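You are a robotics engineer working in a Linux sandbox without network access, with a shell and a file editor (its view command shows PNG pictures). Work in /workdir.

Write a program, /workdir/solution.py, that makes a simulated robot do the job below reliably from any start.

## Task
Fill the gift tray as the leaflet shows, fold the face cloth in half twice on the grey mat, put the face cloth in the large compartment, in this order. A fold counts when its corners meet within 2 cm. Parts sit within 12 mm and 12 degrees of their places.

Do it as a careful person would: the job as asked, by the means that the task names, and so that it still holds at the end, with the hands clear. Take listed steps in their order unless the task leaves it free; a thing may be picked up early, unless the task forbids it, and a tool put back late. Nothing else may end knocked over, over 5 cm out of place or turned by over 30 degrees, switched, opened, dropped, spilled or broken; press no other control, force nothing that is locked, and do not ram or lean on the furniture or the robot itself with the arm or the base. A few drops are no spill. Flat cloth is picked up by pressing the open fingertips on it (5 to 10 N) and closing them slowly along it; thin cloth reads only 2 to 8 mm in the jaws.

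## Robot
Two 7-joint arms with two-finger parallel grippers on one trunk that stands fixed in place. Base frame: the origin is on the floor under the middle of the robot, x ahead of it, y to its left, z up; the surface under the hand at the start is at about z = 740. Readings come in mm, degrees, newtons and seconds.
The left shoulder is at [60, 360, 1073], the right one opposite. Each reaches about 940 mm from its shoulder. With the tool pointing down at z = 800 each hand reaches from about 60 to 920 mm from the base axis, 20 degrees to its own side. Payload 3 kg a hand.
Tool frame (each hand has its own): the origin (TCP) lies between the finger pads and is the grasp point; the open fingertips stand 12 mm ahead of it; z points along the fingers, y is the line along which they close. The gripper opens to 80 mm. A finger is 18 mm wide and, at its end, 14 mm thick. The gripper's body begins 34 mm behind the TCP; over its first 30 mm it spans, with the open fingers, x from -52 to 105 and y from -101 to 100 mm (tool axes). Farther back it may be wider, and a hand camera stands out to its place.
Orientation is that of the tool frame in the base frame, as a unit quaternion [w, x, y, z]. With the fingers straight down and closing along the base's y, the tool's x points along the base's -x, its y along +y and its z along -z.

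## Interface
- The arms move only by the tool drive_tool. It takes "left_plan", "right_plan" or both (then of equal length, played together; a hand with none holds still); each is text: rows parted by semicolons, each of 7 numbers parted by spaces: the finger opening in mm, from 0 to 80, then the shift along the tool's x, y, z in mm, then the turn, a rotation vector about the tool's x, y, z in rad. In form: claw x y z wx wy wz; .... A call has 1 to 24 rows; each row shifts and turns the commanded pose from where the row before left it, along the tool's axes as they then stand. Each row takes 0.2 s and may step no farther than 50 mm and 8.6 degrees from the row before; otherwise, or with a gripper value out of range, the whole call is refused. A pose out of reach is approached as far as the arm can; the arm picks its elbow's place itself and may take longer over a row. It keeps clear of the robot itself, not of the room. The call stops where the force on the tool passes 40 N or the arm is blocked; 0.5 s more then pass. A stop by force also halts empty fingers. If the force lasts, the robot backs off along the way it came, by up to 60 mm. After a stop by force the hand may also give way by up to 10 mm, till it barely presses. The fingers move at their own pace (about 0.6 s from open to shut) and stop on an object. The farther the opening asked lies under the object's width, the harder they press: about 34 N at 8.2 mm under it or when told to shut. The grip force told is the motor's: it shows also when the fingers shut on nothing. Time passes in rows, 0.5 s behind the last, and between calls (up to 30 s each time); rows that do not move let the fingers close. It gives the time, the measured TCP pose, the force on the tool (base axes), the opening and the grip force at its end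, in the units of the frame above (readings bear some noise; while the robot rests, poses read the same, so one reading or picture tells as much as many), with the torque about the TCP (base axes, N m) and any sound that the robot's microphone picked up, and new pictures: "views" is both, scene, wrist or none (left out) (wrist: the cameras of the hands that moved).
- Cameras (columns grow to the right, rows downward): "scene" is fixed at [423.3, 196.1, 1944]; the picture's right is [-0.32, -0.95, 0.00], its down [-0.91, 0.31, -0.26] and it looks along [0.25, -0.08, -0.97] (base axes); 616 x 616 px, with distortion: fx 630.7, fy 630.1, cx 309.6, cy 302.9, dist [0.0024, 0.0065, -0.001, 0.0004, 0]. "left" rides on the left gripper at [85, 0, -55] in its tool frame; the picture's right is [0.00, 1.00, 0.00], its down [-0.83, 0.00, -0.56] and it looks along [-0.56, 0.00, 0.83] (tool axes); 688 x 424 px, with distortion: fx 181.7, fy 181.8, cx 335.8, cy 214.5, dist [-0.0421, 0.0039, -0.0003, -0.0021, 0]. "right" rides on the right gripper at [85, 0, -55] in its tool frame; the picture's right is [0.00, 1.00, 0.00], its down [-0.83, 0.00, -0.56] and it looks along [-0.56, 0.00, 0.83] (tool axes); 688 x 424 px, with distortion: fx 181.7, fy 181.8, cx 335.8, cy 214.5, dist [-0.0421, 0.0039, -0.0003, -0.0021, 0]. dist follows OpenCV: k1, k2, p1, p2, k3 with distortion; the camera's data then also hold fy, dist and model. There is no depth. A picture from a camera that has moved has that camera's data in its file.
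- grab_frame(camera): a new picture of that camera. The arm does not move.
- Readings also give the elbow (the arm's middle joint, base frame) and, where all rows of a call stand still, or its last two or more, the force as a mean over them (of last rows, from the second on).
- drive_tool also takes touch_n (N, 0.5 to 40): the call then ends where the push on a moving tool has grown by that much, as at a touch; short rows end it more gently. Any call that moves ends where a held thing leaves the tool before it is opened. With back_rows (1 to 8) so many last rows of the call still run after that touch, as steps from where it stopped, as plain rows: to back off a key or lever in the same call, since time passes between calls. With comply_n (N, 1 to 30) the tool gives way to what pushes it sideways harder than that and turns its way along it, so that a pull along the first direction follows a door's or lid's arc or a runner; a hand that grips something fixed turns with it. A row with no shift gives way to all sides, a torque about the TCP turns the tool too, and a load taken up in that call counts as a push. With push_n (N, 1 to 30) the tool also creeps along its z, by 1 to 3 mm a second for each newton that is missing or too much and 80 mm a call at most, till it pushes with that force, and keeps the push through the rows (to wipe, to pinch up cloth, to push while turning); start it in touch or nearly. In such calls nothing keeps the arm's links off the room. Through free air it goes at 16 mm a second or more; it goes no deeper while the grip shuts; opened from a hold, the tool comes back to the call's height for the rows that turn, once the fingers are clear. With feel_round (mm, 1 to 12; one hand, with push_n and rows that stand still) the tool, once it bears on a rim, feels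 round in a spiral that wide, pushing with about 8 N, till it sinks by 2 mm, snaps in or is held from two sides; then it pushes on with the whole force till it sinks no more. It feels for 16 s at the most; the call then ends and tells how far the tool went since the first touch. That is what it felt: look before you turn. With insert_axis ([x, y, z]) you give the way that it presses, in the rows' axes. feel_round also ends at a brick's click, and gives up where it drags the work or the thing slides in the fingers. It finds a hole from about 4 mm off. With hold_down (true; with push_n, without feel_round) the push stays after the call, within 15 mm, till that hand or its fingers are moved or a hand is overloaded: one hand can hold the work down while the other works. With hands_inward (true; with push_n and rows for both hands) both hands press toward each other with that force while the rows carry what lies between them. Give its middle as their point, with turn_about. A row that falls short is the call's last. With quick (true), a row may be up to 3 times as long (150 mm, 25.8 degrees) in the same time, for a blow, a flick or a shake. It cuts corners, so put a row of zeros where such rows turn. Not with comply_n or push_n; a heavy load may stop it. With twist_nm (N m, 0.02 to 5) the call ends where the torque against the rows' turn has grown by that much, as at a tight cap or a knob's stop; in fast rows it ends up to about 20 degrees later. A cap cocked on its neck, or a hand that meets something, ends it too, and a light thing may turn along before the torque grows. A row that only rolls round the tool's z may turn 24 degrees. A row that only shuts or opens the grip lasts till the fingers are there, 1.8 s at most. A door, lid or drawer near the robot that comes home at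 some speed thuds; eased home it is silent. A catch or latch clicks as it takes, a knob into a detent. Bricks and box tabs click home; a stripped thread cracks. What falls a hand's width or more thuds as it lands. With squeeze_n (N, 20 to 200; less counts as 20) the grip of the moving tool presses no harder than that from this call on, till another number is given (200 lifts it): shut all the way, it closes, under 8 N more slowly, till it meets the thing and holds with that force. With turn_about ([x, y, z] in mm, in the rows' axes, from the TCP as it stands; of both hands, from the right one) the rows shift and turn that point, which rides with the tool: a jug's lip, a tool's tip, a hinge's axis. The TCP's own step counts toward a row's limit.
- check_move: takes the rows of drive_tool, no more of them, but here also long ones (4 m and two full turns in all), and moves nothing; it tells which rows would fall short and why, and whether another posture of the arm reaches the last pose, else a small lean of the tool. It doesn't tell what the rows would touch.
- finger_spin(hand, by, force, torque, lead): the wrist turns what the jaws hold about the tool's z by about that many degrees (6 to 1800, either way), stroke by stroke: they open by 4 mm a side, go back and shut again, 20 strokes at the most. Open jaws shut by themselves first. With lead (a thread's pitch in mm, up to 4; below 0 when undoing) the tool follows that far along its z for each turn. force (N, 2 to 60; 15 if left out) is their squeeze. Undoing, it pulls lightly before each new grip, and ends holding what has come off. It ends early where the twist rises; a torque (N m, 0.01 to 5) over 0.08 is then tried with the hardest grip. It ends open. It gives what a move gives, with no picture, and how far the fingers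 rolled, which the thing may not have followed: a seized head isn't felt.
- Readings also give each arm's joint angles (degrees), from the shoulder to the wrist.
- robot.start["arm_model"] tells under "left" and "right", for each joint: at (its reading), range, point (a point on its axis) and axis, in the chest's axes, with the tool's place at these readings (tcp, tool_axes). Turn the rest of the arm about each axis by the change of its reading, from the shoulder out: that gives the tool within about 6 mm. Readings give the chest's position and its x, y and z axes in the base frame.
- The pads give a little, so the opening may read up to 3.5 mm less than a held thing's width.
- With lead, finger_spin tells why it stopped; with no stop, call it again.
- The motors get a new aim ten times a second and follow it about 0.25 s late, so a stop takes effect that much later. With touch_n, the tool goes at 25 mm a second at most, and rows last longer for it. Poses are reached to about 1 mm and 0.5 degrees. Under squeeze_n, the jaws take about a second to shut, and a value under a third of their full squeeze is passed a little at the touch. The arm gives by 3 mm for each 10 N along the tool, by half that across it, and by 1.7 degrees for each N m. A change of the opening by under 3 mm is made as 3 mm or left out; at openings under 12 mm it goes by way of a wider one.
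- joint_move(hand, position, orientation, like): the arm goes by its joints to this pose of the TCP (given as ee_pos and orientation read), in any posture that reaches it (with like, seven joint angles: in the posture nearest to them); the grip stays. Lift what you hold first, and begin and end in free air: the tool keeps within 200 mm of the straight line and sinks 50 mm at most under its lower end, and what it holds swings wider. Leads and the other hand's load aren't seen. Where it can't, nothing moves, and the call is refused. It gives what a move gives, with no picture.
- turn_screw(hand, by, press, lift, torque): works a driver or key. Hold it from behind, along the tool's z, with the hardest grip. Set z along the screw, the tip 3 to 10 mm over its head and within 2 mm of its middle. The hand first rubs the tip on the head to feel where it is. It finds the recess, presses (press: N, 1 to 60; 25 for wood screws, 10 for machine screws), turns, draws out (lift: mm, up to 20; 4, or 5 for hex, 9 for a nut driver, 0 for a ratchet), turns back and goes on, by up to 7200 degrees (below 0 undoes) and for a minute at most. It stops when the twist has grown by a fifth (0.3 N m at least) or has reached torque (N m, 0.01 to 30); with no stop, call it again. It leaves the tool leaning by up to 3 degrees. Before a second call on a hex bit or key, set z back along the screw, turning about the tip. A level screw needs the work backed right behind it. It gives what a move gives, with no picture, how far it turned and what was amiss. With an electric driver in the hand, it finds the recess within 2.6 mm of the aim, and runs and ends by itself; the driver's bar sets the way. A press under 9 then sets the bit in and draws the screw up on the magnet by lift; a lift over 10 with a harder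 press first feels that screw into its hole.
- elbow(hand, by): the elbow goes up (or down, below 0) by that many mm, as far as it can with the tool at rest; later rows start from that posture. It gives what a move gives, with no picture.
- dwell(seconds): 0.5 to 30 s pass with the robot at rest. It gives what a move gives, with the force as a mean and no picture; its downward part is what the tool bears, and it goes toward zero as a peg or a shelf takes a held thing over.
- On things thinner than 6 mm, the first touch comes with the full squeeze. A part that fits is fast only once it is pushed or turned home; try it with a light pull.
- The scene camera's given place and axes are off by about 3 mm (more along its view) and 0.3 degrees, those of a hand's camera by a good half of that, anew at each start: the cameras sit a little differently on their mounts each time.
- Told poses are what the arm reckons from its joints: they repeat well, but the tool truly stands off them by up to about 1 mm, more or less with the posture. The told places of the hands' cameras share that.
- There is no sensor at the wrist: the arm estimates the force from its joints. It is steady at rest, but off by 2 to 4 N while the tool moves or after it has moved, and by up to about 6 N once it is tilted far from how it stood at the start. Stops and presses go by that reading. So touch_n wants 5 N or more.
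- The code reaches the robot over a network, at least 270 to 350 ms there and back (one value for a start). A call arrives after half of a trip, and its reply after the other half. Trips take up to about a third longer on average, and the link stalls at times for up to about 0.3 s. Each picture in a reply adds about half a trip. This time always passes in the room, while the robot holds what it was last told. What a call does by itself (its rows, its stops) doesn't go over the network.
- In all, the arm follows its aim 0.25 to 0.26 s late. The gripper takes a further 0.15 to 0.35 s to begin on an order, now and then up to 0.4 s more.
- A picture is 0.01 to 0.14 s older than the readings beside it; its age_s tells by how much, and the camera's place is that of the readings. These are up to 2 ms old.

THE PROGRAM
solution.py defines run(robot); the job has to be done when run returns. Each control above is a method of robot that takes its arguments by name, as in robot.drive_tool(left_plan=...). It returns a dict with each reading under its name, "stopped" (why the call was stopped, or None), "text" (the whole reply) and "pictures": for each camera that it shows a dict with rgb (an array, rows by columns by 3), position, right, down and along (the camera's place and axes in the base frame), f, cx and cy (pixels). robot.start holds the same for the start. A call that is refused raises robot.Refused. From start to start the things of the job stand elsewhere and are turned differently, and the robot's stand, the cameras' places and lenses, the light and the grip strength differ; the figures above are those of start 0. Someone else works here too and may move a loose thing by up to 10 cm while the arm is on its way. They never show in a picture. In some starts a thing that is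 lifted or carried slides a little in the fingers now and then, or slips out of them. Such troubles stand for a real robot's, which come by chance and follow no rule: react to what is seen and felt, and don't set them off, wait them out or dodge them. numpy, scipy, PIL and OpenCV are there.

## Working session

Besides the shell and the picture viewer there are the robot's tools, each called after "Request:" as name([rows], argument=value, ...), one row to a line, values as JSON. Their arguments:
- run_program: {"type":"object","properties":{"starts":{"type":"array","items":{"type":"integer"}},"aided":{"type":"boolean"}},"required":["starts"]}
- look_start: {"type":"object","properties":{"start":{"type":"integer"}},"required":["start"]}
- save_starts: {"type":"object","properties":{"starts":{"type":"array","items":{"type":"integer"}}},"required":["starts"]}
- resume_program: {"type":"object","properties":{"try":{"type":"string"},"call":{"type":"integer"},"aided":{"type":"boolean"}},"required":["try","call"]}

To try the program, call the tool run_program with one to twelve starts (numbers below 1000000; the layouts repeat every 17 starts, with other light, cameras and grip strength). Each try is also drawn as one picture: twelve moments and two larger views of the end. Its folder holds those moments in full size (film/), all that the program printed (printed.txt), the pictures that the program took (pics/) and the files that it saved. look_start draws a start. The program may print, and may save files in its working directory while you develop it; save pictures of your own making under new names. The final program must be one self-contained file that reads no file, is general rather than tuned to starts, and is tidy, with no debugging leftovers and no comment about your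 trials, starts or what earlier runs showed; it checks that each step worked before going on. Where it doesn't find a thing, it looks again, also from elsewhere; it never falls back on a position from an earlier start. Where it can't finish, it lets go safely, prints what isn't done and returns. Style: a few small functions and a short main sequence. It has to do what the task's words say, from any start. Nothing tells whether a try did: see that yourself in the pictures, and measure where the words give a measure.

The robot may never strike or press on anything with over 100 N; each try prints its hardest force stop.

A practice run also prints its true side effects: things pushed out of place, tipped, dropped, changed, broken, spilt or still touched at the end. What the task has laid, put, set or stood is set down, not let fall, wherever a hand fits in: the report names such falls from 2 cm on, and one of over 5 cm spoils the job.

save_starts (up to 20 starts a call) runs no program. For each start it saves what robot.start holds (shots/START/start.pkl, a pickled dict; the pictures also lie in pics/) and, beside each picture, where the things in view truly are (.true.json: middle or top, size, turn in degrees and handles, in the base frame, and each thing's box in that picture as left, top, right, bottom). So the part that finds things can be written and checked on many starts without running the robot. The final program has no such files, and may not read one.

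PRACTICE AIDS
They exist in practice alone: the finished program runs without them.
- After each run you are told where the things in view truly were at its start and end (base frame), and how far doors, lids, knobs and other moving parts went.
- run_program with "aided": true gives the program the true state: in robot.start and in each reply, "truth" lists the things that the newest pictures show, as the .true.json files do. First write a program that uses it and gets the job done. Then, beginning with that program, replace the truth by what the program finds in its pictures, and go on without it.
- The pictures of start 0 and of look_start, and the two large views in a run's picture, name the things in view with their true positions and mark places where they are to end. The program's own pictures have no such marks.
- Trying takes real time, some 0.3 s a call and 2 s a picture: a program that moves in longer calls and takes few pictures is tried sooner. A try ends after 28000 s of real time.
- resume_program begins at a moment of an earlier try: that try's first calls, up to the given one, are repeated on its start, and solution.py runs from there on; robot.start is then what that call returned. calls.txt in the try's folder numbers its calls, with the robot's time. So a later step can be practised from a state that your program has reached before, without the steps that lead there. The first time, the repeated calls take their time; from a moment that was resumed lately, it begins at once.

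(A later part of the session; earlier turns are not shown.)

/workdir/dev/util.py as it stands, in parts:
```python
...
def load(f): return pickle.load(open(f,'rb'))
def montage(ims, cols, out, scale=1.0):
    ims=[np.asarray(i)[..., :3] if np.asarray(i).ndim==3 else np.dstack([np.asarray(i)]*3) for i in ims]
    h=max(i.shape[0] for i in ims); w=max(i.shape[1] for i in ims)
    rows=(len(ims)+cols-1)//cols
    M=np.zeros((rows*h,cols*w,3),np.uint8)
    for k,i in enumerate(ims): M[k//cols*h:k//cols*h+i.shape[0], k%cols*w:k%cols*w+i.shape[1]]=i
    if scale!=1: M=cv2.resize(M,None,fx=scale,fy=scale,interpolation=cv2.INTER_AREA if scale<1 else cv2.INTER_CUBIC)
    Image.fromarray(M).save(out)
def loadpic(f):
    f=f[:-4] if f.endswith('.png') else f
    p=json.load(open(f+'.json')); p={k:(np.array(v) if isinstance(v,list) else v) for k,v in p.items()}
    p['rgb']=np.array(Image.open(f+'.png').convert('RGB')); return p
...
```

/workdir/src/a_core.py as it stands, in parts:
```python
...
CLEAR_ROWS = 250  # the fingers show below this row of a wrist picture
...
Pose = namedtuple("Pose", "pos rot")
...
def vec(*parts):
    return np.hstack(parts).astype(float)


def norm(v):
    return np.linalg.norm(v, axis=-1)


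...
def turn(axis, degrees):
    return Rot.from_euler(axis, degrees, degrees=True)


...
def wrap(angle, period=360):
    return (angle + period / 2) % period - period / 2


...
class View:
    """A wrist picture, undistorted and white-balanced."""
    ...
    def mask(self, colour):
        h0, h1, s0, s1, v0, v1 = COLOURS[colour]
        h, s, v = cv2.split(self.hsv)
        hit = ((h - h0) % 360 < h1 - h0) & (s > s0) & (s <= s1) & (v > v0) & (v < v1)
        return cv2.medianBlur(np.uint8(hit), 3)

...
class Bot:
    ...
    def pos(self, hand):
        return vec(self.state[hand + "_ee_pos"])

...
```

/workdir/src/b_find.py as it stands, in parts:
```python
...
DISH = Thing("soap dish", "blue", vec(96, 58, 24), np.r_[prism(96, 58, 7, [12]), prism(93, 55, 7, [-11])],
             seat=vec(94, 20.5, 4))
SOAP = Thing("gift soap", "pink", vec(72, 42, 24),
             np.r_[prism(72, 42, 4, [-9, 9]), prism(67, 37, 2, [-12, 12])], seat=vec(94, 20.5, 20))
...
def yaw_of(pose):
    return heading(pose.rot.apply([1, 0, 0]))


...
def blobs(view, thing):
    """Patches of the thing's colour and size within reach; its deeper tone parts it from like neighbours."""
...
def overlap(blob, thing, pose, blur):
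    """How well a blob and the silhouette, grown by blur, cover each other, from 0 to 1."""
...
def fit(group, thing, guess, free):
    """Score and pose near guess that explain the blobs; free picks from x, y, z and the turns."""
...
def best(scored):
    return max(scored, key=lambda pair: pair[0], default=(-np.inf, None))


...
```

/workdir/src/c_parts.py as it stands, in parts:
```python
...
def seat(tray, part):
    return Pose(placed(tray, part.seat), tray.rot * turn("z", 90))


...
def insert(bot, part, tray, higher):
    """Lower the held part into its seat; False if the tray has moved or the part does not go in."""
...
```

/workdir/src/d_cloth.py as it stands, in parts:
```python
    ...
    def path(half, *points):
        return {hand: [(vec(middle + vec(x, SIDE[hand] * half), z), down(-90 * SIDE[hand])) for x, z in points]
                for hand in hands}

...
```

```bash
cd /workdir; echo == 4; grep -n -E "gift soap \(|locate gift soap|^Look" runs/031_start4/log.txt | cut -c1-190 | head -32;  echo == 9; grep -n -B9 -E "did not get" runs/031_start9/log.txt | grep -v "look\|lip balm" | cut -c1-250
```

```text
== 4
1:soap dish ([788, 217, 752], -8, 0) gift soap ([633, 234, 752], 96, 0) lip balm ([593, 310, 770], 96, 0) gift tray ([675, -325, 754], -90, 0) cloth [[795,73,748],[708,30,745],[721,-113,745]
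99:  > locate gift soap [631.6 234.7 752. ] yaw 96 tilt 0 ERR [-1.4  0.7  0. ] 0.2 (0.1s)
104:  > locate gift soap None (0.0s)
105:  > locate gift soap [632.6 234.6 752. ] yaw 95 tilt 0 ERR [-0.4  0.6  0. ] -0.6 (0.2s)
114: #85 t181 r238 l[631.9 108.  797.6] a[-85  -1  20] F[0 1 2] w41.8 j20,-37   gift soap ([632, 107, 792], 95, 0)
115: #86 t182 r240 l[632.2 107.6 780.9] a[-85  -2  20] F[-2  0  3] w41.8 j19,-38   gift soap ([632, 106, 775], 95, 0)
116: #87 t185 r244 l[632.4 106.8 760. ] a[-85  -2  20] F[-2  0  2] w41.8 j19,-39  stopped in row 10 (left hand): touch  gift soap ([632, 105, 754], 95, 0)
127:  > locate gift soap None (0.0s)
128:  > locate gift soap [631.3 104.3 757.6] yaw 95 tilt 20 ERR [-0.7 -0.7  3.6] 0.1 (0.2s)
136: #101 t221 r288 r[631.2 103.9 763.9] a[ 95   1 -10] F[0 0 2] w41.4 j23,-33   gift soap ([631, 105, 754], 95, 0)
137: #102 t223 r290 r[632.2 118.1 823.3] a[ 95   1 -10] F[ 1  0 -1] w41.4 j24,-32   gift soap ([632, 119, 813], 95, 0)
138: #103 t224 r292 r[632.5 117.5 785.3] a[ 95   1 -10] F[ 0 -1  1] w41.4 j23,-32   gift soap ([632, 119, 775], 95, 0)
139: #104 t227 r296 r[633.  117.5 763.8] a[ 95   1 -10] F[ 1 -1  4] w41.4 j22,-32   gift soap ([633, 118, 754], 95, 0)
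141: #105 t229 r298 r[632.8 117.4 762. ] a[ 95   0 -10] F[ 1 -1  2] w55.5 j23,-32   gift soap ([633, 119, 754], 95, 0)
148:  > locate gift soap None (0.0s)
149:  > locate gift soap [632.2 117.2 754. ] yaw -84 tilt 0 ERR [-0.8 -1.8  0. ] 1.4 (0.2s)
156: #116 t256 r331 r[632.8 117.  764.2] a[97  0  0] F[1 1 2] w41.4 j26,-30   gift soap ([633, 118, 754], 96, 0)
157: #117 t261 r337 r[ 766.5 -305.3  843.1] a[90  0  0] F[ 0  2 -1] w41.4 j27,-25   gift soap ([767, -304, 833], 89, 0)
161: #119 t263 r340 r[ 768.8 -306.2  842.5] a[90  0  0] F[ 0  1 -1] w41.4 j26,-25   gift soap ([769, -305, 832], 89, 1)
162: #120 t264 r342 r[ 768.  -305.6  809. ] a[90  0  0] F[0 2 1] w41.4 j25,-26   gift soap ([768, -304, 799], 89, 1)
163: #121 t268 r347 r[ 768.4 -305.9  784.3] a[90  0  0] F[1 1 2] w41.4 j24,-27  stopped in row 12 (right hand): touch gift soap ([768, -305, 774], 89, 0)
172:  > locate gift soap [ 766.9 -305.8  778. ] yaw 89 tilt 17 ERR [-1.1 -0.8  4. ] 0.4 (0.5s)
173:  > locate gift soap [ 766.9 -305.8  778. ] yaw 89 tilt 17 ERR [-1.1 -0.8  4. ] 0.4 (0.5s)
181: #133 t296 r379 r[ 766.9 -306.4  784.2] a[90  0  0] F[ 0 -1  1] w41.4 j23,-26   gift soap ([767, -305, 774], 89, 0)
182: #134 t299 r384 r[ 622.5 -122.9  843.9] a[90  0  1] F[1 0 0] w41.4 j31,-25   gift soap ([623, -121, 834], 90, 1)
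183: #135 t301 r388 r[ 622.1 -122.6  785. ] a[90  0  1] F[1 0 2] w41.4 j26,-29   gift soap ([622, -121, 775], 90, 1)
184: #136 t304 r392 r[ 622.  -121.7  764.5] a[90  0  1] F[1 0 2] w41.4 j25,-30  stopped in row 10 (right hand): touch gift soap ([622, -120, 754], 90, 1)
186: #137 t306 r394 r[ 621.9 -121.8  764.5] a[90  0  1] F[1 0 2] w55.5 j25,-30   gift soap ([622, -120, 754], 90, 0)
193:  > locate gift soap None (0.0s)
194:  > locate gift soap [ 623.7 -120.7  754. ] yaw 89 tilt 0 ERR [ 1.7 -0.7  0. ] -0.7 (0.2s)
201: #148 t332 r426 r[ 623.7 -121.4  764.4] a[89  0  0] F[ 0 -1  2] w41.4 j24,-31   gift soap ([624, -120, 754], 89, 0)
202: #149 t336 r431 r[ 768.1 -305.1  843.1] a[90  0  0] F[0 2 0] w41.4 j25,-24   gift soap ([768, -304, 833], 91, 0)
== 9
32-  > locate soap dish None (0.0s)
33-  > locate soap dish [640.5 260.3 752. ] yaw -3 tilt 0 ERR [-1.5  0.3  0. ] 0.6 (0.1s)
35-  > choose_grip [626.5 261.1 758. ] [-3.4  0.  -0. ] op 80.0 clear 2 end [608.9 121.6 759. ] [-3.4  0.  -0. ] (0.7s)
36-  > route [[627.0, 261.0, 772.0], [618.0, 191.0, 772.0], [609.0, 122.0, 772.0]] (0.0s)
37- #26 t51 r64 l[626.5 261.6 850.8] a[-3  0  0] F[ 0  0 -1] w79.9 j14,-10   
39- #28 t53 r68 l[626.1 261.3 794.1] a[-3  0  0] F[-2  0  0] w79.9 j11,-12   soap dish ([617, 289, 752], -7, 0)
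40- #29 t55 r70 l[625.8 261.4 776.4] a[-3  0  0] F[0 0 1] w79.9 j10,-13  stopped in row 7 (left hand): touch c 
41:Looking again: the hand did not get to the soap dish
--
69-  > locate soap dish None (0.0s)
70-  > locate soap dish [615.9 288.7 752. ] yaw -6 tilt 0 ERR [-1.1 -0.3  0. ] 0.8 (0.2s)
72-  > choose_grip [615.9 288.7 758. ] [ -6.2 -19.9   2.2] op 80.0 clear -9 end [622.9 120.8 759. ] [ -6.2 -19.9   2.2] (0.8s)
73-  > route [[616.0, 289.0, 836.0], [619.0, 205.0, 836.0], [623.0, 121.0, 836.0]] (0.2s)
74- #53 t103 r127 l[616.1 288.7 850.2] a[ -6 -20   2] F[-2  0  1] w79.9 j9,-4   
76- #55 t105 r131 l[617.5 287.  802. ] a[ -6 -20   2] F[-1 -3  5] w79.7 j8,-5  stopped in row 3 (left hand): the force on the tool passed its limit at 40 N (the readings are from after the stop); the commanded pose is now the measured one 
77- #56 t107 r133 l[617.5 287.5 799.2] a[ -6 -20   2] F[-1 -1  3] w79.8 j8,-5  stopped in row 3 (left hand): touch c 
78:Looking again: the hand did not get to the soap dish
--
107-  > locate soap dish [617.1 289.  752. ] yaw -7 tilt 0 ERR [0.1 0.  0. ] -0.3 (0.1s)
109-  > choose_grip [589.3 292.6 758. ] [-172.3   39.6    5.4] op 80.0 clear -7 end [595.1 124.3 759. ] [-172.3   39.6    5.4] (0.6s)
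110-  > route [[589.0, 293.0, 836.0], [592.0, 208.0, 836.0], [595.0, 124.0, 836.0]] (0.3s)
111- #80 t159 r198 l[599.  290.2 849.8] a[-84  26   3] F[ 0 -1 -2] w79.9 j-10,-72   
112- #81 t163 r202 l[589.9 291.6 849.7] a[-173   39    5] F[ 0 -1 -2] w79.9 j-10,-142   
114- #83 t165 r206 l[589.  292.6 795.1] a[-173   39    5] F[ 0 -2  2] w79.8 j-5,-149   
115- #84 t166 r208 l[589.8 293.  792.1] a[-173   39    6] F[ 0 -1 -1] w79.9 j-5,-148  stopped in row 3 (left hand): touch c 
116:Looking again: the hand did not get to the soap dish
--
145-  > locate soap dish None (0.0s)
146-  > locate soap dish [617.2 289.1 752. ] yaw -7 tilt 0 ERR [0.2 0.1 0. ] -0.2 (0.1s)
148-  > choose_grip [617.2 289.1 758. ] [-7.2 -9.9  1.2] op 80.0 clear -10 end [612.9 120.8 759. ] [-7.2 -9.9  1.2] (0.7s)
149-  > route [[617.0, 289.0, 798.0], [615.0, 205.0, 798.0], [613.0, 121.0, 798.0]] (0.2s)
150- #109 t220 r271 l[617.5 289.3 849.8] a[ -7 -10   1] F[-2  1  0] w79.9 j8,-5   
152- #111 t222 r275 l[617.4 289.1 798.4] a[ -7 -10   1] F[-2 -2  2] w79.8 j7,-6  stopped in row 3 (left hand): the force on the tool passed its limit at 40 N (the readings are from after the stop); the commanded pose is now the measured one 
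153- #112 t224 r278 l[618.2 288.2 797.4] a[ -7 -10   2] F[-2 -3  3] w79.8 j7,-6  stopped in row 3 (left hand): touch c 
154:Looking again: the hand did not get to the soap dish
```

```bash
cd /workdir; sed -n 175,205p runs/031_start9/log.txt | grep -v "look\|lip balm" | cut -c1-200;  grep -n -E "locate gift soap" runs/031_start4/log.txt | cut -c1-190 | sed -n 12,20p; python3 - <<'E'
import cv2,glob,numpy as np
fs=sorted(glob.glob('/workdir/runs/031_start9/pics/*left.png')); print([f[-12:-9] for f in fs[:16]])
ims=[cv2.imread(fs[i]) for i in (6,8,9,10)]
cv2.imwrite('/tmp/a.png',np.vstack([np.hstack(ims[:2]),np.hstack(ims[2:])]))
E
```

```text
 #130 t258 r318 l[ 659.5  209.6 1040.2] a[0 5 1] F[-1  0  0] w79.9 j12,-5   
  > locate soap dish [615.3 288.9 752. ] yaw -7 tilt 0 ERR [-1.7 -0.1  0. ] 0.2 (0.1s)
 #132 t261 r322 l[614.2 287.8 849. ] a[-7  0  0] F[ 0 -2  0] w79.9 j9,-6   
 #134 t265 r327 l[615.9 289.6 850.3] a[-88   0   0] F[-2  0 -1] w79.9 j22,-16   
  > locate soap dish None (0.0s)
  > locate soap dish [616.  289.6 752. ] yaw -7 tilt 0 ERR [-1.   0.6  0. ] 0.4 (0.3s)
  > choose_grip [643.8 286.4 758. ] [-6.6  0.  -0. ] op 80.0 clear -5 end [650.7 117.5 759. ] [-6.6  0.  -0. ] (0.8s)
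  > route [[644.0, 286.0, 798.0], [647.0, 202.0, 798.0], [651.0, 118.0, 798.0]] (0.1s)
 #136 t274 r341 l[643.7 286.1 850. ] a[-7  0  0] F[-2  1 -1] w79.9 j7,-5   
 #138 t276 r345 l[643.3 286.1 794.4] a[-7  0  0] F[-1 -1  0] w79.9 j6,-7   
 #139 t278 r348 l[643.3 286.2 757.7] a[-7  0  0] F[-1  1  0] w79.9 j5,-7   
 #140 t280 r350 l[643.4 286.3 757.9] a[-7  0  0] F[-1  1  0] w57.8 j5,-7   
 #141 t283 r355 l[650.9 117.6 797.3] a[-7  0  0] F[-1  0 -2] w57.8 j7,-7   soap dish ([625, 120, 792], -7, 0)
 #142 t284 r358 l[651.  117.6 779.1] a[-7  0  0] F[-2  0 -1] w57.8 j6,-7   soap dish ([625, 120, 773], -7, 0)
 #143 t287 r363 l[650.9 117.6 760.1] a[-7  0  0] F[-1 -1  2] w57.8 j6,-8  stopped in row 10 (left hand): touch  soap dish ([625, 121, 754], -7, 0)
  > set_down 1.1 (0.0s)
 #144 t289 r365 l[650.9 117.7 760.1] a[-7  0  0] F[-1 -1  2] w71.8 j6,-8   
 #145 t291 r367 l[650.7 117.6 849.3] a[-7  0  0] F[-2  0  0] w71.8 j7,-6   
 #146 t294 r371 l[ 611.3  468.7 1020.9] a[0 0 0] F[0 0 0] w79.8 j-2,0   
 #147 t296 r373 l[ 609.6  469.8 1020.3] a[0 0 0] F[0 0 1] w79.8 j-2,0 joint_move  
 #148 t300 r376 r[622.2 120.7 848.8] a[-45   0   0] F[0 1 0] w79.9 j8,-7   
 #150 t306 r383 r[622.3 119.9 849.8] a[115   0   0] F[ 2  1 -1] w79.9 j34,-33   
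 #151 t308 r385 r[622.2 120.2 850.5] a[135   0   0] F[-1  0  0] w79.9 j37,-35   
  > locate soap dish None (0.0s)
217:  > locate gift soap [ 769.6 -305.4  774. ] yaw 89 tilt 0 ERR [ 0.6 -1.4  0. ] -1.7 (0.3s)
522:  > locate gift soap [ 768.1 -304.4  779.9] yaw 91 tilt 12 ERR [-0.9 -0.4  5.9] 0.1 (0.9s)
541:  > locate gift soap [ 768.2 -298.4  780.1] yaw 93 tilt 8 ERR [-0.8  5.6  6.1] 2.5 (0.2s)
549:  > locate gift soap [ 767.9 -304.4  779.4] yaw 91 tilt 15 ERR [-1.1 -0.4  5.4] -0.2 (0.5s)
550:  > locate gift soap [ 767.9 -304.4  779.4] yaw 91 tilt 15 ERR [-1.1 -0.4  5.4] -0.2 (0.5s)
570:  > locate gift soap None (0.0s)
571:  > locate gift soap [723.4  -2.5 754. ] yaw -90 tilt 0 ERR [ 1.4 -0.5  0. ] -1.2 (0.1s)
606:  > locate gift soap [724.5  -4.  752. ] yaw 92 tilt 0 ERR [ 0.5 -1.  -2. ] 1.8 (0.1s)
614:  > locate gift soap None (0.0s)
['000', '024', '027', '029', '032', '035', '059', '062', '064', '067', '070', '094', '096', '099', '101', '105']
```

View /tmp/a.png

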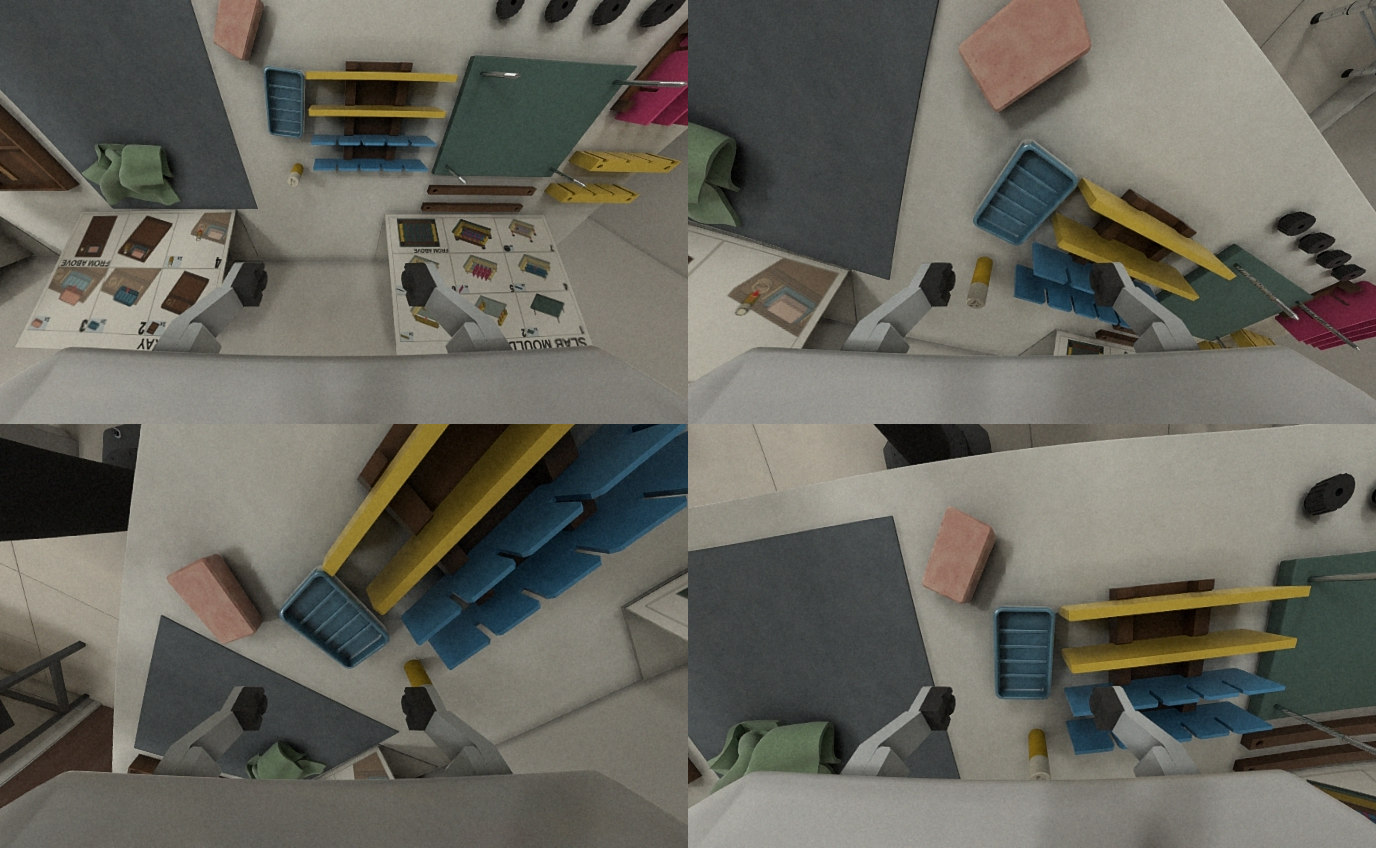

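```bash
cd /workdir; cat dev/util.py; sed -n 166,172p runs/031_start4/log.txt | cut -c1-120; sed -n 516,522p runs/031_start4/log.txt | cut -c1-120; ls runs/031_start4/pics | grep png | tr '\n' ' ' | cut -c1-1200
```

```text
import pickle, glob, sys, json
import numpy as np, cv2
from PIL import Image
def load(f): return pickle.load(open(f,'rb'))
def montage(ims, cols, out, scale=1.0):
    ims=[np.asarray(i)[..., :3] if np.asarray(i).ndim==3 else np.dstack([np.asarray(i)]*3) for i in ims]
    h=max(i.shape[0] for i in ims); w=max(i.shape[1] for i in ims)
    rows=(len(ims)+cols-1)//cols
    M=np.zeros((rows*h,cols*w,3),np.uint8)
    for k,i in enumerate(ims): M[k//cols*h:k//cols*h+i.shape[0], k%cols*w:k%cols*w+i.shape[1]]=i
    if scale!=1: M=cv2.resize(M,None,fx=scale,fy=scale,interpolation=cv2.INTER_AREA if scale<1 else cv2.INTER_CUBIC)
    Image.fromarray(M).save(out)
def loadpic(f):
    f=f[:-4] if f.endswith('.png') else f
    p=json.load(open(f+'.json')); p={k:(np.array(v) if isinstance(v,list) else v) for k,v in p.items()}
    p['rgb']=np.array(Image.open(f+'.png').convert('RGB')); return p
def project(pic, pts):
    d=np.asarray(pts,float)-pic['position']
    z=d@pic['along']; zz=np.maximum(z,1e-3)
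    x=d@pic['right']/zz; y=d@pic['down']/zz
    k1,k2,p1,p2,k3=pic['dist']; r=x*x+y*y
    g=1+r*(k1+r*(k2+r*k3))
    u=pic['f']*(x*g+2*p1*x*y+p2*(r+2*x*x))+pic['cx']; v=pic['fy']*(y*g+p1*(r+2*y*y)+2*p2*x*y)+pic['cy']
    bad=(z<1)|(r>12)
    return np.stack([np.where(bad,-1e4,u),np.where(bad,-1e4,v)],-1)
def top(pic, c, half, z, mm=1.0, grid=50):
    n=int(2*half/mm)
    xs=c[0]+half-mm*np.arange(n); ys=c[1]+half-mm*np.arange(n)
    X,Y=np.meshgrid(xs,ys,indexing='ij')
    uv=project(pic,np.stack([X,Y,np.full_like(X,z)],-1)).astype(np.float32)
    im=cv2.remap(pic['rgb'],uv[...,0],uv[...,1],cv2.INTER_CUBIC)
    if grid:
        for x in np.arange(np.ceil((c[0]-half)/grid)*grid,c[0]+half,grid):
            for y in np.arange(np.ceil((c[1]-half)/grid)*grid,c[1]+half,grid):
                cv2.drawMarker(im,(int(round((c[1]+half-y)/mm)),int(round((c[0]+half-x)/mm))),(255,255,0),cv2.MARKER_CROSS,4,1)
    return im
 #123 t271 r350 r[ 768.1 -305.3  849.7] a[90  0  0] F[ 1  1 -1] w51.7 j26,-24   
 #124 t275 r354 r[ 768.  -305.5  850.4] a[180   0   0] F[0 0 1] w77.5 j40,-37   
 #125 look right 
 #126 t281 r360 r[ 768.1 -305.4  850.1] a[20  0  0] F[ 1  1 -1] w77.5 j13,-11   
 #127 t283 r362 r[ 767.8 -305.4  850.6] a[-1  0  0] F[1 1 1] w77.5 j11,-9   
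 #128 look right 
  > locate gift soap [ 766.9 -305.8  778. ] yaw 89 tilt 17 ERR [-1.1 -0.8  4. ] 0.4 (0.5s)
G short14 11 [[2,3],[-4,7],[2,-3]] (0.0s)
 #401 t929 r1677 r[ 771.8 -303.3  850.6] a[-45   0   0] F[0 0 1] w77.5 j1,-1   
 #402 look right 
 #403 t936 r1683 r[ 771.5 -302.9  851. ] a[114   0   0] F[0 1 1] w77.5 j30,-28   
 #404 t937 r1684 r[ 772.2 -303.7  850.7] a[134   0   0] F[0 1 1] w77.5 j33,-31   
 #405 look right 
  > locate gift soap [ 768.1 -304.4  779.9] yaw 91 tilt 12 ERR [-0.9 -0.4  5.9] 0.1 (0.9s)
000_left.png 000_right.png 000_scene.png 004_right.png 007_right.png 010_right.png 012_right.png 015_right.png 019_right.png 024_left.png 027_left.png 029_left.png 032_left.png 035_left.png 052_right.png 056_right.png 059_right.png 065_right.png 074_right.png 078_right.png 082_right.png 084_right.png 087_right.png 091_right.png 096_left.png 098_left.png 100_left.png 103_left.png 105_left.png 120_right.png 123_right.png 126_right.png 137_right.png 141_right.png 143_right.png 149_right.png 157_right.png 161_right.png 163_right.png 174_right.png 178_right.png 180_right.png 186_right.png 193_right.png 197_right.png 199_right.png 201_right.png 203_right.png 207_right.png 211_left.png 213_left.png 215_left.png 217_left.png 220_left.png 232_right.png 235_right.png 237_right.png 243_right.png 250_right.png 253_right.png 256_right.png 258_right.png 260_left.png 261_right.png 263_left.png 264_right.png 278_left.png 279_right.png 281_left.png 282_right.png 294_left.png 295_right.png 297_left.png 298_right.png 309_left.png 310_right.png 312_left.png 313_right.png 317_right.png 321_right.png 323_right.png 326_right.png 330_left.png 334_left.png 336_left.png 339_left.png 348_left.png 349_right.p
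```

```bash
cd /workdir; cat > dev/vm.py <<'E'
import sys; sys.path.insert(0,'dev')
from util import *
import glob
for f in sorted(glob.glob('src/[a-e]*.py')): exec(open(f).read())
_W={}
def view(run,name):
    hand=name.split('_')[1]
    if (run,hand) not in _W:
        f=[x for x in sorted(glob.glob(f'runs/{run}/pics/*_{hand}.png')) if not x.endswith(f'000_{hand}.png')][0]
        band = cv2.blur(loadpic(f)["rgb"], (5, 5))[100:CLEAR_ROWS].reshape(-1, 3)
        _W[run,hand]=np.mean(band[band.min(1) >= np.percentile(band.min(1), 70)], axis=0)
    return View(loadpic(f'runs/{run}/pics/{name}'),_W[run,hand])
def shown(v,colour):
    im=(np.clip(v.rgb*.9,0,1)*255).astype(np.uint8)
    cv2.drawContours(im,cv2.findContours(v.mask(colour),cv2.RETR_LIST,cv2.CHAIN_APPROX_NONE)[0],-1,(0,255,0),1); return im
if __name__=='__main__':
    vs=[view(sys.argv[1],n) for n in sys.argv[3:]]
    montage([shown(v,sys.argv[2])[40:250,210:470] for v in vs],3,'/tmp/a.png',1.8)
E
python3 dev/vm.py 031_start4 pink 161_right 163_right 120_right 123_right 197_right 199_right
```

```text
(no output)
```

View /tmp/a.png

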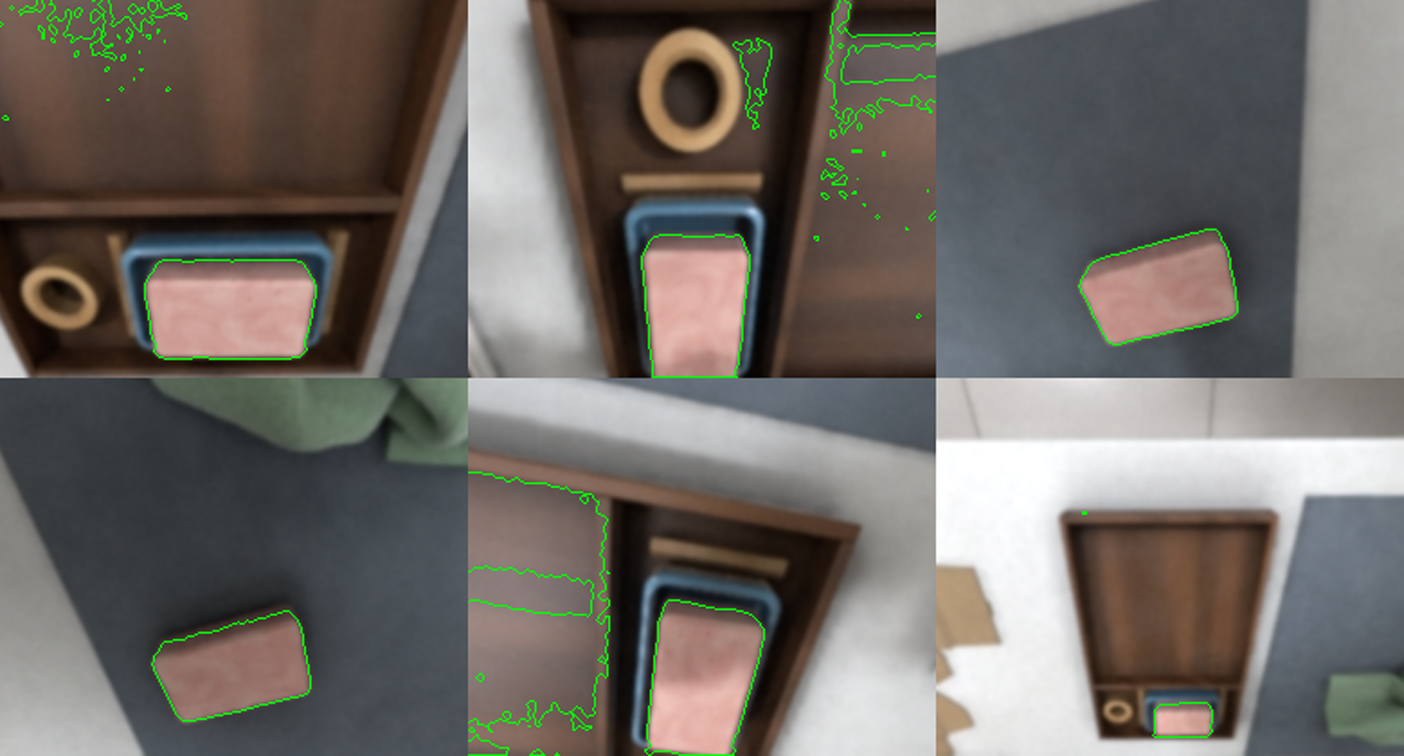

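```bash
cd /workdir; cat > dev/ev_seat.py <<'E'
import sys,re; sys.path.insert(0,'dev')
from vm import *
def looks(run):
    fs=[f.split('/')[-1][:-4] for f in glob.glob(f'runs/{run}/pics/*.png')]; fs=sorted([f for f in fs if not f.startswith('000')],key=lambda f:int(f.split('_')[0]))
    T={}; out=[]
    for l in open(f'runs/{run}/log.txt'):
        for m in re.finditer(r'(soap dish|gift soap|lip balm|gift tray) \(\[(.*?)\], (-?\d+), (\d+)',l): T[m[1]]=(vec(eval(m[2])),float(m[3]),float(m[4]))
        if re.match(r' #\d+ look',l): out.append((fs[len(out)],dict(T)))
    return out
if __name__=='__main__':
  for run in sorted(x.split('/')[1] for r in sys.argv[1:] for x in glob.glob(f'runs/{r}_*')):
    L=[(n,T) for n,T in looks(run) if 'right' in n]; res=[]
    for (a,T),(b,_) in zip(L,L[1:]):
        tray=Pose(T['gift tray'][0],turn('z',T['gift tray'][1]+90))
        eyes=np.array([json.load(open(f'runs/{run}/pics/{n}.json'))['position'] for n in (a,b)])
        if norm(eyes.mean(0)-vec(seat(tray,DISH).pos[:2],905))>12: continue
        part=next((p for p in (SOAP,DISH) if norm(T[p.name][0]-seat(tray,p).pos)<12),None)
        if not part: continue
        goal=seat(tray,part); views=[view(run,n) for n in (a,b)]
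        group=[best((overlap(bl, part, goal, 0), bl) for bl in blobs(v, part))[1] for v in views]
        s,p=fit(group,part,goal,[0,1,2,5])
        res.append('%s %.2f %s %.0f'%(part.name[-4:],s,np.round(p.pos-goal.pos).astype(int),wrap(yaw_of(p)-yaw_of(goal))))
    print(run,*res,sep=' | ')
E
python3 dev/ev_seat.py 027 031; for s in 1 2 3 4 5 9 10 11; do grep ring_shift runs/031_start$s/log.txt | tail -2 | tr '\n' ' '; echo; done; grep -B6 -A3 "passed its limit" runs/031_start10/log.txt | cut -c1-330 | head -9; grep -B3 -A2 "^Looking" runs/031_start2/log.txt | grep -v "look" | cut -c1-270
```

```text
027_start0 | dish 0.96 [-2 -2  2] -0 | soap 0.96 [-2 -2  3] 0 | soap 0.96 [-2 -2  4] -0 | soap 0.96 [-2 -2  4] -0
027_start1 | dish 0.97 [ 3 -1  6] -0 | soap 0.97 [ 1 -1  1] 0 | soap 0.97 [ 1 -1  2] 0
  > ring_shift None ERR  (0.0s)   > ring_shift None ERR  (0.0s) 
  > ring_shift None ERR  (0.0s)   > ring_shift None ERR  (0.0s) 
  > ring_shift None ERR  (0.0s)   > ring_shift None ERR  (0.0s) 
  > ring_shift None ERR  (0.0s)   > ring_shift None ERR  (0.0s) 
  > ring_shift None ERR  (0.0s)   > ring_shift None ERR  (0.0s) 
  > ring_shift None ERR  (0.0s)   > ring_shift None ERR  (0.0s) 
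  > ring_shift None ERR  (0.0s)   > ring_shift None ERR  (0.0s) 
  > ring_shift None ERR  (0.0s)   > ring_shift None ERR  (0.0s) 
  > route [[493.0, 252.0, 772.0], [544.0, 185.0, 772.0], [596.0, 118.0, 772.0]] (0.0s)
 #80 t174 r219 l[493.6 251.9 850.3] a[-15   0   0] F[1 0 0] w64.1 j14,-5   
 #81 look left 
 #82 t175 r222 l[493.  251.9 793.7] a[-15   0   0] F[0 0 1] w64.1 j10,-12   
 #83 t178 r225 l[492.4 252.1 758.2] a[-15   0   0] F[ 1 -1  1] w64.1 j6,-15   
 #84 t180 r228 l[492.4 252.1 758. ] a[-15   0   0] F[1 0 1] w41.5 j6,-15   
 #85 t182 r230 l[534.5 206.5 774.4] a[-14  -1   1] F[0 2 4] w41.2 j8,-13  stopped in row 6 (left hand): the force on the tool passed its limit at 47 N (the readings are from after the stop); the commanded pose is now the measured one gift soap ([529, 207, 756], 167, 5)
Looking again: stopped in row 6 (left hand): the force on the tool passed its limit at 47 N (the readings are from after the stop); the commanded pose is now the measured one
 #86 t183 r232 l[533.1 207.4 772.6] a[-14  -1   2] F[-1  3 -1] w41.2 j8,-13  stopped in row 2 (left hand): touch c gift soap ([529, 208, 753], 167, 2)
 #135 t323 r405 r[535.2 214.4 763.6] a[90  0  0] F[2 1 1] w64.6 j20,-23   
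 #136 t326 r408 r[535.3 214.3 763.8] a[90  0  0] F[2 0 1] w41.7 j20,-23   gift soap ([536, 215, 754], 90, 0)
 #137 t327 r410 r[535.1 213.2 837.4] a[90  0 -1] F[2 0 0] w23.6 j22,-21  stopped in row 4 (right hand): the held thing left the tool; the commanded pose is now the gift soap ([536, 213, 754], 89, 0)
Looking again: stopped in row 4 (right hand): the held thing left the tool; the commanded pose is now the measured one
 #138 t331 r414 r[534.8 213.1 778.3] a[90  0 -1] F[2 0 3] w0.0 j20,-23  stopped in row 14 (right hand): touch 
 #139 t332 r415 r[534.8 213.1 778.3] a[90  0 -1] F[1 0 2] w13.9 j20,-23   
--
 #166 t390 r477 r[537.1 211.8 763.1] a[89  0  0] F[-1 -1  0] w63.9 j29,-33   
 #167 t392 r479 r[537.1 211.8 763.3] a[89  0  0] F[-1 -1  0] w41.7 j29,-33   gift soap ([537, 214, 754], 89, 0)
 #168 t393 r481 r[537.5 209.4 841. ] a[89  0  0] F[ 2  0 -1] w0.0 j31,-30  stopped in row 5 (right hand): the held thing left the tool; the commanded pose is now the gift soap ([533, 211, 754], 88, 0)
Looking again: stopped in row 5 (right hand): the held thing left the tool; the commanded pose is now the measured one
 #169 t395 r482 r[537.4 209.4 841.1] a[89  0  0] F[ 1 -1  0] w13.9 j31,-30   
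 #170 t396 r483 r[537.4 209.6 850. ] a[89  0  0] F[1 0 1] w13.9 j31,-30   
--
 #248 t566 r703 r[546.3 213.9 782.3] a[90  0  0] F[1 0 0] w42.7 j26,-29   
 #249 t568 r707 r[546.2 213.9 782.2] a[90  0  0] F[1 0 0] w20.2 j26,-29   lip balm ([547, 214, 772], -97, 1)
 #250 t569 r710 r[546.5 212.8 856.6] a[90  0  0] F[0 1 1] w0.0 j28,-27  stopped in row 4 (right hand): the held thing left the tool; the commanded pose is now the lip balm ([545, 215, 772], -99, 0)
Looking again: stopped in row 4 (right hand): the held thing left the tool; the commanded pose is now the measured one
 #251 t571 r712 r[546.4 212.9 856.6] a[90  0  0] F[0 0 1] w13.9 j28,-27   
 #252 t572 r714 r[546.4 212.9 856.6] a[90  0  0] F[1 0 1] w13.9 j28,-27   
--
 #277 t626 r784 r[545.9 213.9 818.3] a[-75   0   0] F[ 1 -1  1] w43.0 j81,-85   
 #278 t629 r786 r[546.6 213.3 793.9] a[-75   0   0] F[ 2 -1  1] w43.0 j81,-87  SHORT an: row 8 (row 8: joint 7 at its end (1 is at the shoulder); short by 4.0 mm and 0.0 degrees)  
Looking again: the hand did not get to the lip balm
 #279 t630 r787 r[546.6 213.2 793.7] a[-75   0   0] F[ 2 -1  1] w57.0 j81,-87   
 #280 t631 r788 r[546.7 212.6 849.7] a[-75   0   0] F[2 0 0] w57.0 j78,-78   
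--
 #335 t748 r961 l[719.1  82.5 758.5] a[-104   -5    1] F[-2  1  4] w43.2 j31,-32 r[684.  -69.1 759.2] a[76 -5  1] F[3 2 3] w42.8 j3,1   cloth [[669,112,748],[605,48,745],[676,-91,745],[729,99,749]] 0.31 798.0
 #336 t750 r971 l[719.2  82.5 757.9] a[-104   -5    1] F[-4  0  8] w42.8 j31,-32 r[684.  -69.1 758.8] a[76 -5  1] F[2 3 7] w42.7 j3,1   
 #337 t754 r1002 l[703.3  87.7 757.2] a[-105   -5    1] F[5 0 7] w0.0 j31,-33 r[667.2 -65.9 758. ] a[75 -5  1] F[6 0 6] w4.4 j3,1   cloth [[664,117,751],[605,48,745],[659,-88,749],[715,107,745]] 0.28 798.0
Looking again: the face cloth is not in the fingers
 #338 t758 r1026 l[700.5  88.3 846.5] a[-105   -5    1] F[0 0 0] w69.9 j34,-29 r[664.6 -64.1 846.9] a[75 -5  1] F[2 1 2] w69.9 j3,0   cloth [[651,123,766],[605,48,745],[658,-86,751],[690,119,748]] 0.3 797.0
 #339 t760 r1029 l[ 700.3  161.1 1009.3] a[-90   0 -10] F[-2  1 -2] w77.9 j43,-12 r[ 700.4  -58.8 1009.9] a[90  0 10] F[2 0 2] w77.9 j10,4   
--
 #390 t884 r1452 l[711.5 153.  767. ] a[-90   0   0] F[-2  2  2] w27.7 j32,-37 r[716.3 -43.4 763.8] a[90  0  0] F[2 0 0] w27.9 j18,-20  stopped in row 8 (left hand): touch c cloth [[658,161,764],[735,-82,746],[479,-13,746],[605,200,745]] 0.67 776.0
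 #391 t886 r1457 l[711.5 153.3 765.6] a[-90   0   0] F[-2  1  5] w27.7 j32,-37 r[716.7 -43.1 758.2] a[90  0  0] F[ 2 -2  4] w27.9 j18,-21   
 #392 t890 r1472 l[699.8 153.  765.6] a[-90   0   0] F[3 0 4] w3.9 j31,-38 r[705.3 -43.2 758.1] a[90  0  0] F[ 3 -1  6] w0.0 j18,-21   cloth [[660,163,761],[732,-81,747],[479,-13,746],[605,200,745]] 0.66 774.0
Looking again: the face cloth is not in the fingers
 #393 t894 r1481 l[697.8 153.8 847.1] a[-90   0   0] F[0 0 0] w70.0 j36,-33 r[704.2 -43.3 846.2] a[90  0  0] F[1 1 2] w70.0 j20,-19   cloth [[641,153,768],[727,-80,748],[479,-13,746],[605,201,745]] 0.68 769.0
 #394 t896 r1483 l[ 699.5  161.  1009.9] a[-90   0 -10] F[-2  1 -1] w78.0 j50,-17 r[ 700.8  -57.7 1010.7] a[90  0 10] F[3 0 2] w80.1 j28,-6   
--
 #419 t953 r1616 l[ 375.3  150.7 1041.1] a[-90   0   0] F[-1  0  0] w4.6 j47,32 r[ 374.3  -45.7 1040.7] a[90  0  0] F[ 1 -1  3] w3.1 j36,13   cloth [[351,171,992],[383,-74,1012],[348,-61,798],[369,202,828]] 0.12 1037.0
 #420 t955 r1622 l[ 376.4  166.8 1040.7] a[-90   0   0] F[-1  1 -1] w4.6 j45,31 r[ 375.2  -62.3 1040.1] a[90  0  0] F[ 2 -1  1] w0.9 j34,14  stopped in row 9 (right hand): the held thing left the tool; the commanded pose is now the cloth [[365,198,995],[367,248,834],[44
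 #421 t960 r1636 l[712.7 164.7 762.7] a[-90   0   0] F[-4  1  2] w4.1 j29,-35 r[713.7 -62.1 761.7] a[90  0  0] F[1 0 1] w0.9 j20,-24   cloth [[673,189,754],[502,98,766],[403,183,750],[523,229,745]] 0.44 779.0
Looking again: the face cloth is not in the fingers
 #422 t963 r1643 l[712.6 164.2 850.2] a[-90   0   0] F[0 0 0] w70.4 j35,-32 r[713.2 -62.6 850. ] a[90  0  0] F[1 0 1] w69.7 j23,-21   cloth [[653,190,762],[503,97,766],[403,183,750],[524,229,745]] 0.44 799.0
 #423 t965 r1645 l[ 700.8  160.8 1009.2] a[-90   0 -10] F[-2  0  0] w77.7 j47,-15 r[ 700.6  -58.5 1010.5] a[90  0 10] F[2 0 2] w77.7 j32,-9   Traceback (most recent call last):
  File "/workdir/dev/ev_seat.py", line 21, in <module>
    s,p=fit(group,part,goal,[0,1,2,5])
        ~~~^^^^^^^^^^^^^^^^^^^^^^^^^^^
  File "<string>", line 103, in fit
    return func(*args, **kwargs)
    vector_fun = VectorFunction(
        fun_wrapped,
    ...<6 lines>...
        workers=workers
    )
    self._update_fun()
    ~~~~~~~~~~~~~~~~^^
    self.f = self.fun_wrapped(xp_copy(self.x))
             ~~~~~~~~~~~~~~~~^^^^^^^^^^^^^^^^^
    return np.atleast_1d(self.fun(x))
                         ~~~~~~~~^^^
    return self.f(x, *self.args, **self.kwargs)
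           ~~~~~~^^^^^^^^^^^^^^^^^^^^^^^^^^^^^^
  File "<string>", line 98, in errors
AttributeError: 'NoneType' object has no attribute 'view'
```

```bash
cd /workdir; sed -i "s/^        s,p=fit(group,part,goal,\[0,1,2,5\])/        if not all(group): res.append('MISS %s %s %s'%(part.name,a,b)); group=[g for g in group if g]\n        if not group: continue\n        s,p=fit(group,part,goal,[0,1,2,5])/" dev/ev_seat.py; python3 dev/ev_seat.py 027 031 2>&1 | cut -c1-330
```

```text
027_start0 | dish 0.96 [-2 -2  2] -0 | soap 0.96 [-2 -2  3] 0 | soap 0.96 [-2 -2  4] -0 | soap 0.96 [-2 -2  4] -0
027_start1 | dish 0.97 [ 3 -1  6] -0 | soap 0.97 [ 1 -1  1] 0 | soap 0.97 [ 1 -1  2] 0
027_start15 | dish 0.94 [ 0 -2 -4] 1 | soap 0.93 [-1 -3 -2] 0 | soap 0.96 [ 0 -3 -3] -0 | MISS gift soap 837_right 842_right | soap 0.48 [  0 -10   7] 2 | MISS gift soap 871_right 876_right | soap 0.41 [-1 -9  6] 3
027_start16 | dish 0.95 [ 4 -2  1] 1 | soap 0.96 [3 0 1] -1 | soap 0.96 [ 3  1 -1] -2
027_start2 | dish 0.94 [ 1 -3  3] 0 | soap 0.94 [ 0 -1  3] 1 | soap 0.95 [1 0 2] 1
027_start5 | dish 0.93 [-3 -1  2] 1
027_start6 | dish 0.96 [-2 -1  5] -1 | soap 0.94 [-2 -1  5] -0 | soap 0.98 [-1 -4  6] -1 | soap 0.98 [-1 -3  4] -0
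027_start7 | dish 0.94 [ 2 -2  2] 1 | soap 0.98 [-1 -3 -1] -0 | soap 0.98 [-1 -3 -2] -0
027_start8 | dish 0.94 [ 2 -2 -1] 0 | soap 0.95 [ 1 -1  0] -0 | soap 0.93 [ 0  0 -4] -0
031_start1 | dish 0.97 [ 0 -1  1] -1 | soap 0.94 [-2 -1  4] 0 | soap 0.97 [ 0 -1  2] 0
031_start10 | dish 0.94 [-2  0  5] -0 | soap 0.98 [ 0 -2  5] -0 | soap 0.96 [ 0 -2  4] -0
031_start11 | dish 0.91 [-2 -1  2] -0 | soap 0.94 [-2  0  2] 0 | soap 0.96 [-2  1  1] -1
031_start2 | dish 0.94 [ 1 -2  3] 0 | soap 0.94 [-1 -3  3] 0 | soap 0.95 [0 0 4] 0 | soap 0.95 [ 1 -1  3] 0
031_start3 | dish 0.96 [-4  0  2] -1 | soap 0.95 [-2  1  3] -1 | soap 0.98 [-1  0  2] -1 | soap 0.98 [-2  1  2] -0
031_start4 | dish 0.96 [-2 -1  4] 0 | soap 0.92 [-2  0  5] -0 | soap 0.96 [1 0 6] -1 | soap 0.94 [0 0 6] 1 | soap 0.95 [0 0 5] 1
031_start5 | dish 0.93 [-2  1  3] -0 | soap 0.95 [-1  0  3] -0 | soap 0.97 [-2  2  3] 0 | soap 0.96 [-2  2  3] 0
031_start9 | dish 0.96 [-2  1 -3] -1 | soap 0.91 [-2 -1  1] -1 | soap 0.91 [-1  3 -3] -1
```

```bash
cd /workdir; python3 dev/vm.py 027_start15 pink 837_right 842_right 871_right 876_right; tail -12 runs/027_start15/log.txt | cut -c1-150; ls runs/027_start15/pics/*.png | wc -l; grep -c "look" runs/027_start15/log.txt
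```

```text
 #816 t1687 r2228 r[ 715.3 -341.6  802.3] a[90  0  0] F[0 1 2] w20.3 stopped in row 6 (right hand): touch  lip balm ([715, -343, 792], 39, 1)
  > set_down 15.5 (0.0s)
 #817 t1691 r2237 r[ 717.9 -340.5  786.6] a[90  0  0] F[0 1 2] w20.3 stopped in row 9 (right hand): it sank and bears again, or is held from two sides
 #818 t1693 r2239 r[ 717.9 -340.5  786.6] a[90  0  0] F[1 1 1] w30.4  lip balm ([717, -341, 776], 40, 0)
 #819 t1694 r2240 r[ 717.9 -340.3  849.1] a[90  0  0] F[1 0 0] w30.4  
 #820 t1696 r2242 r[ 715.3 -341.1  850.7] a[97  0  0] F[0 1 0] w79.6  
 #821 look right 
 #822 t1702 r2248 r[ 715.3 -341.4  849.7] a[-63   0   0] F[1 0 1] w79.6  
 #823 t1704 r2249 r[ 715.5 -341.4  850.6] a[-83   0   0] F[0 0 0] w79.6  
 #824 look right 
 #825 t1708 r2254 l[ 500.   420.4 1019.4] a[0 0 0] F[ 0 -1 -2] w79.8 r[ 500.  -420.  1019.9] a[0 0 0] F[2 0 1] w79.6  
Done.
306
303
```

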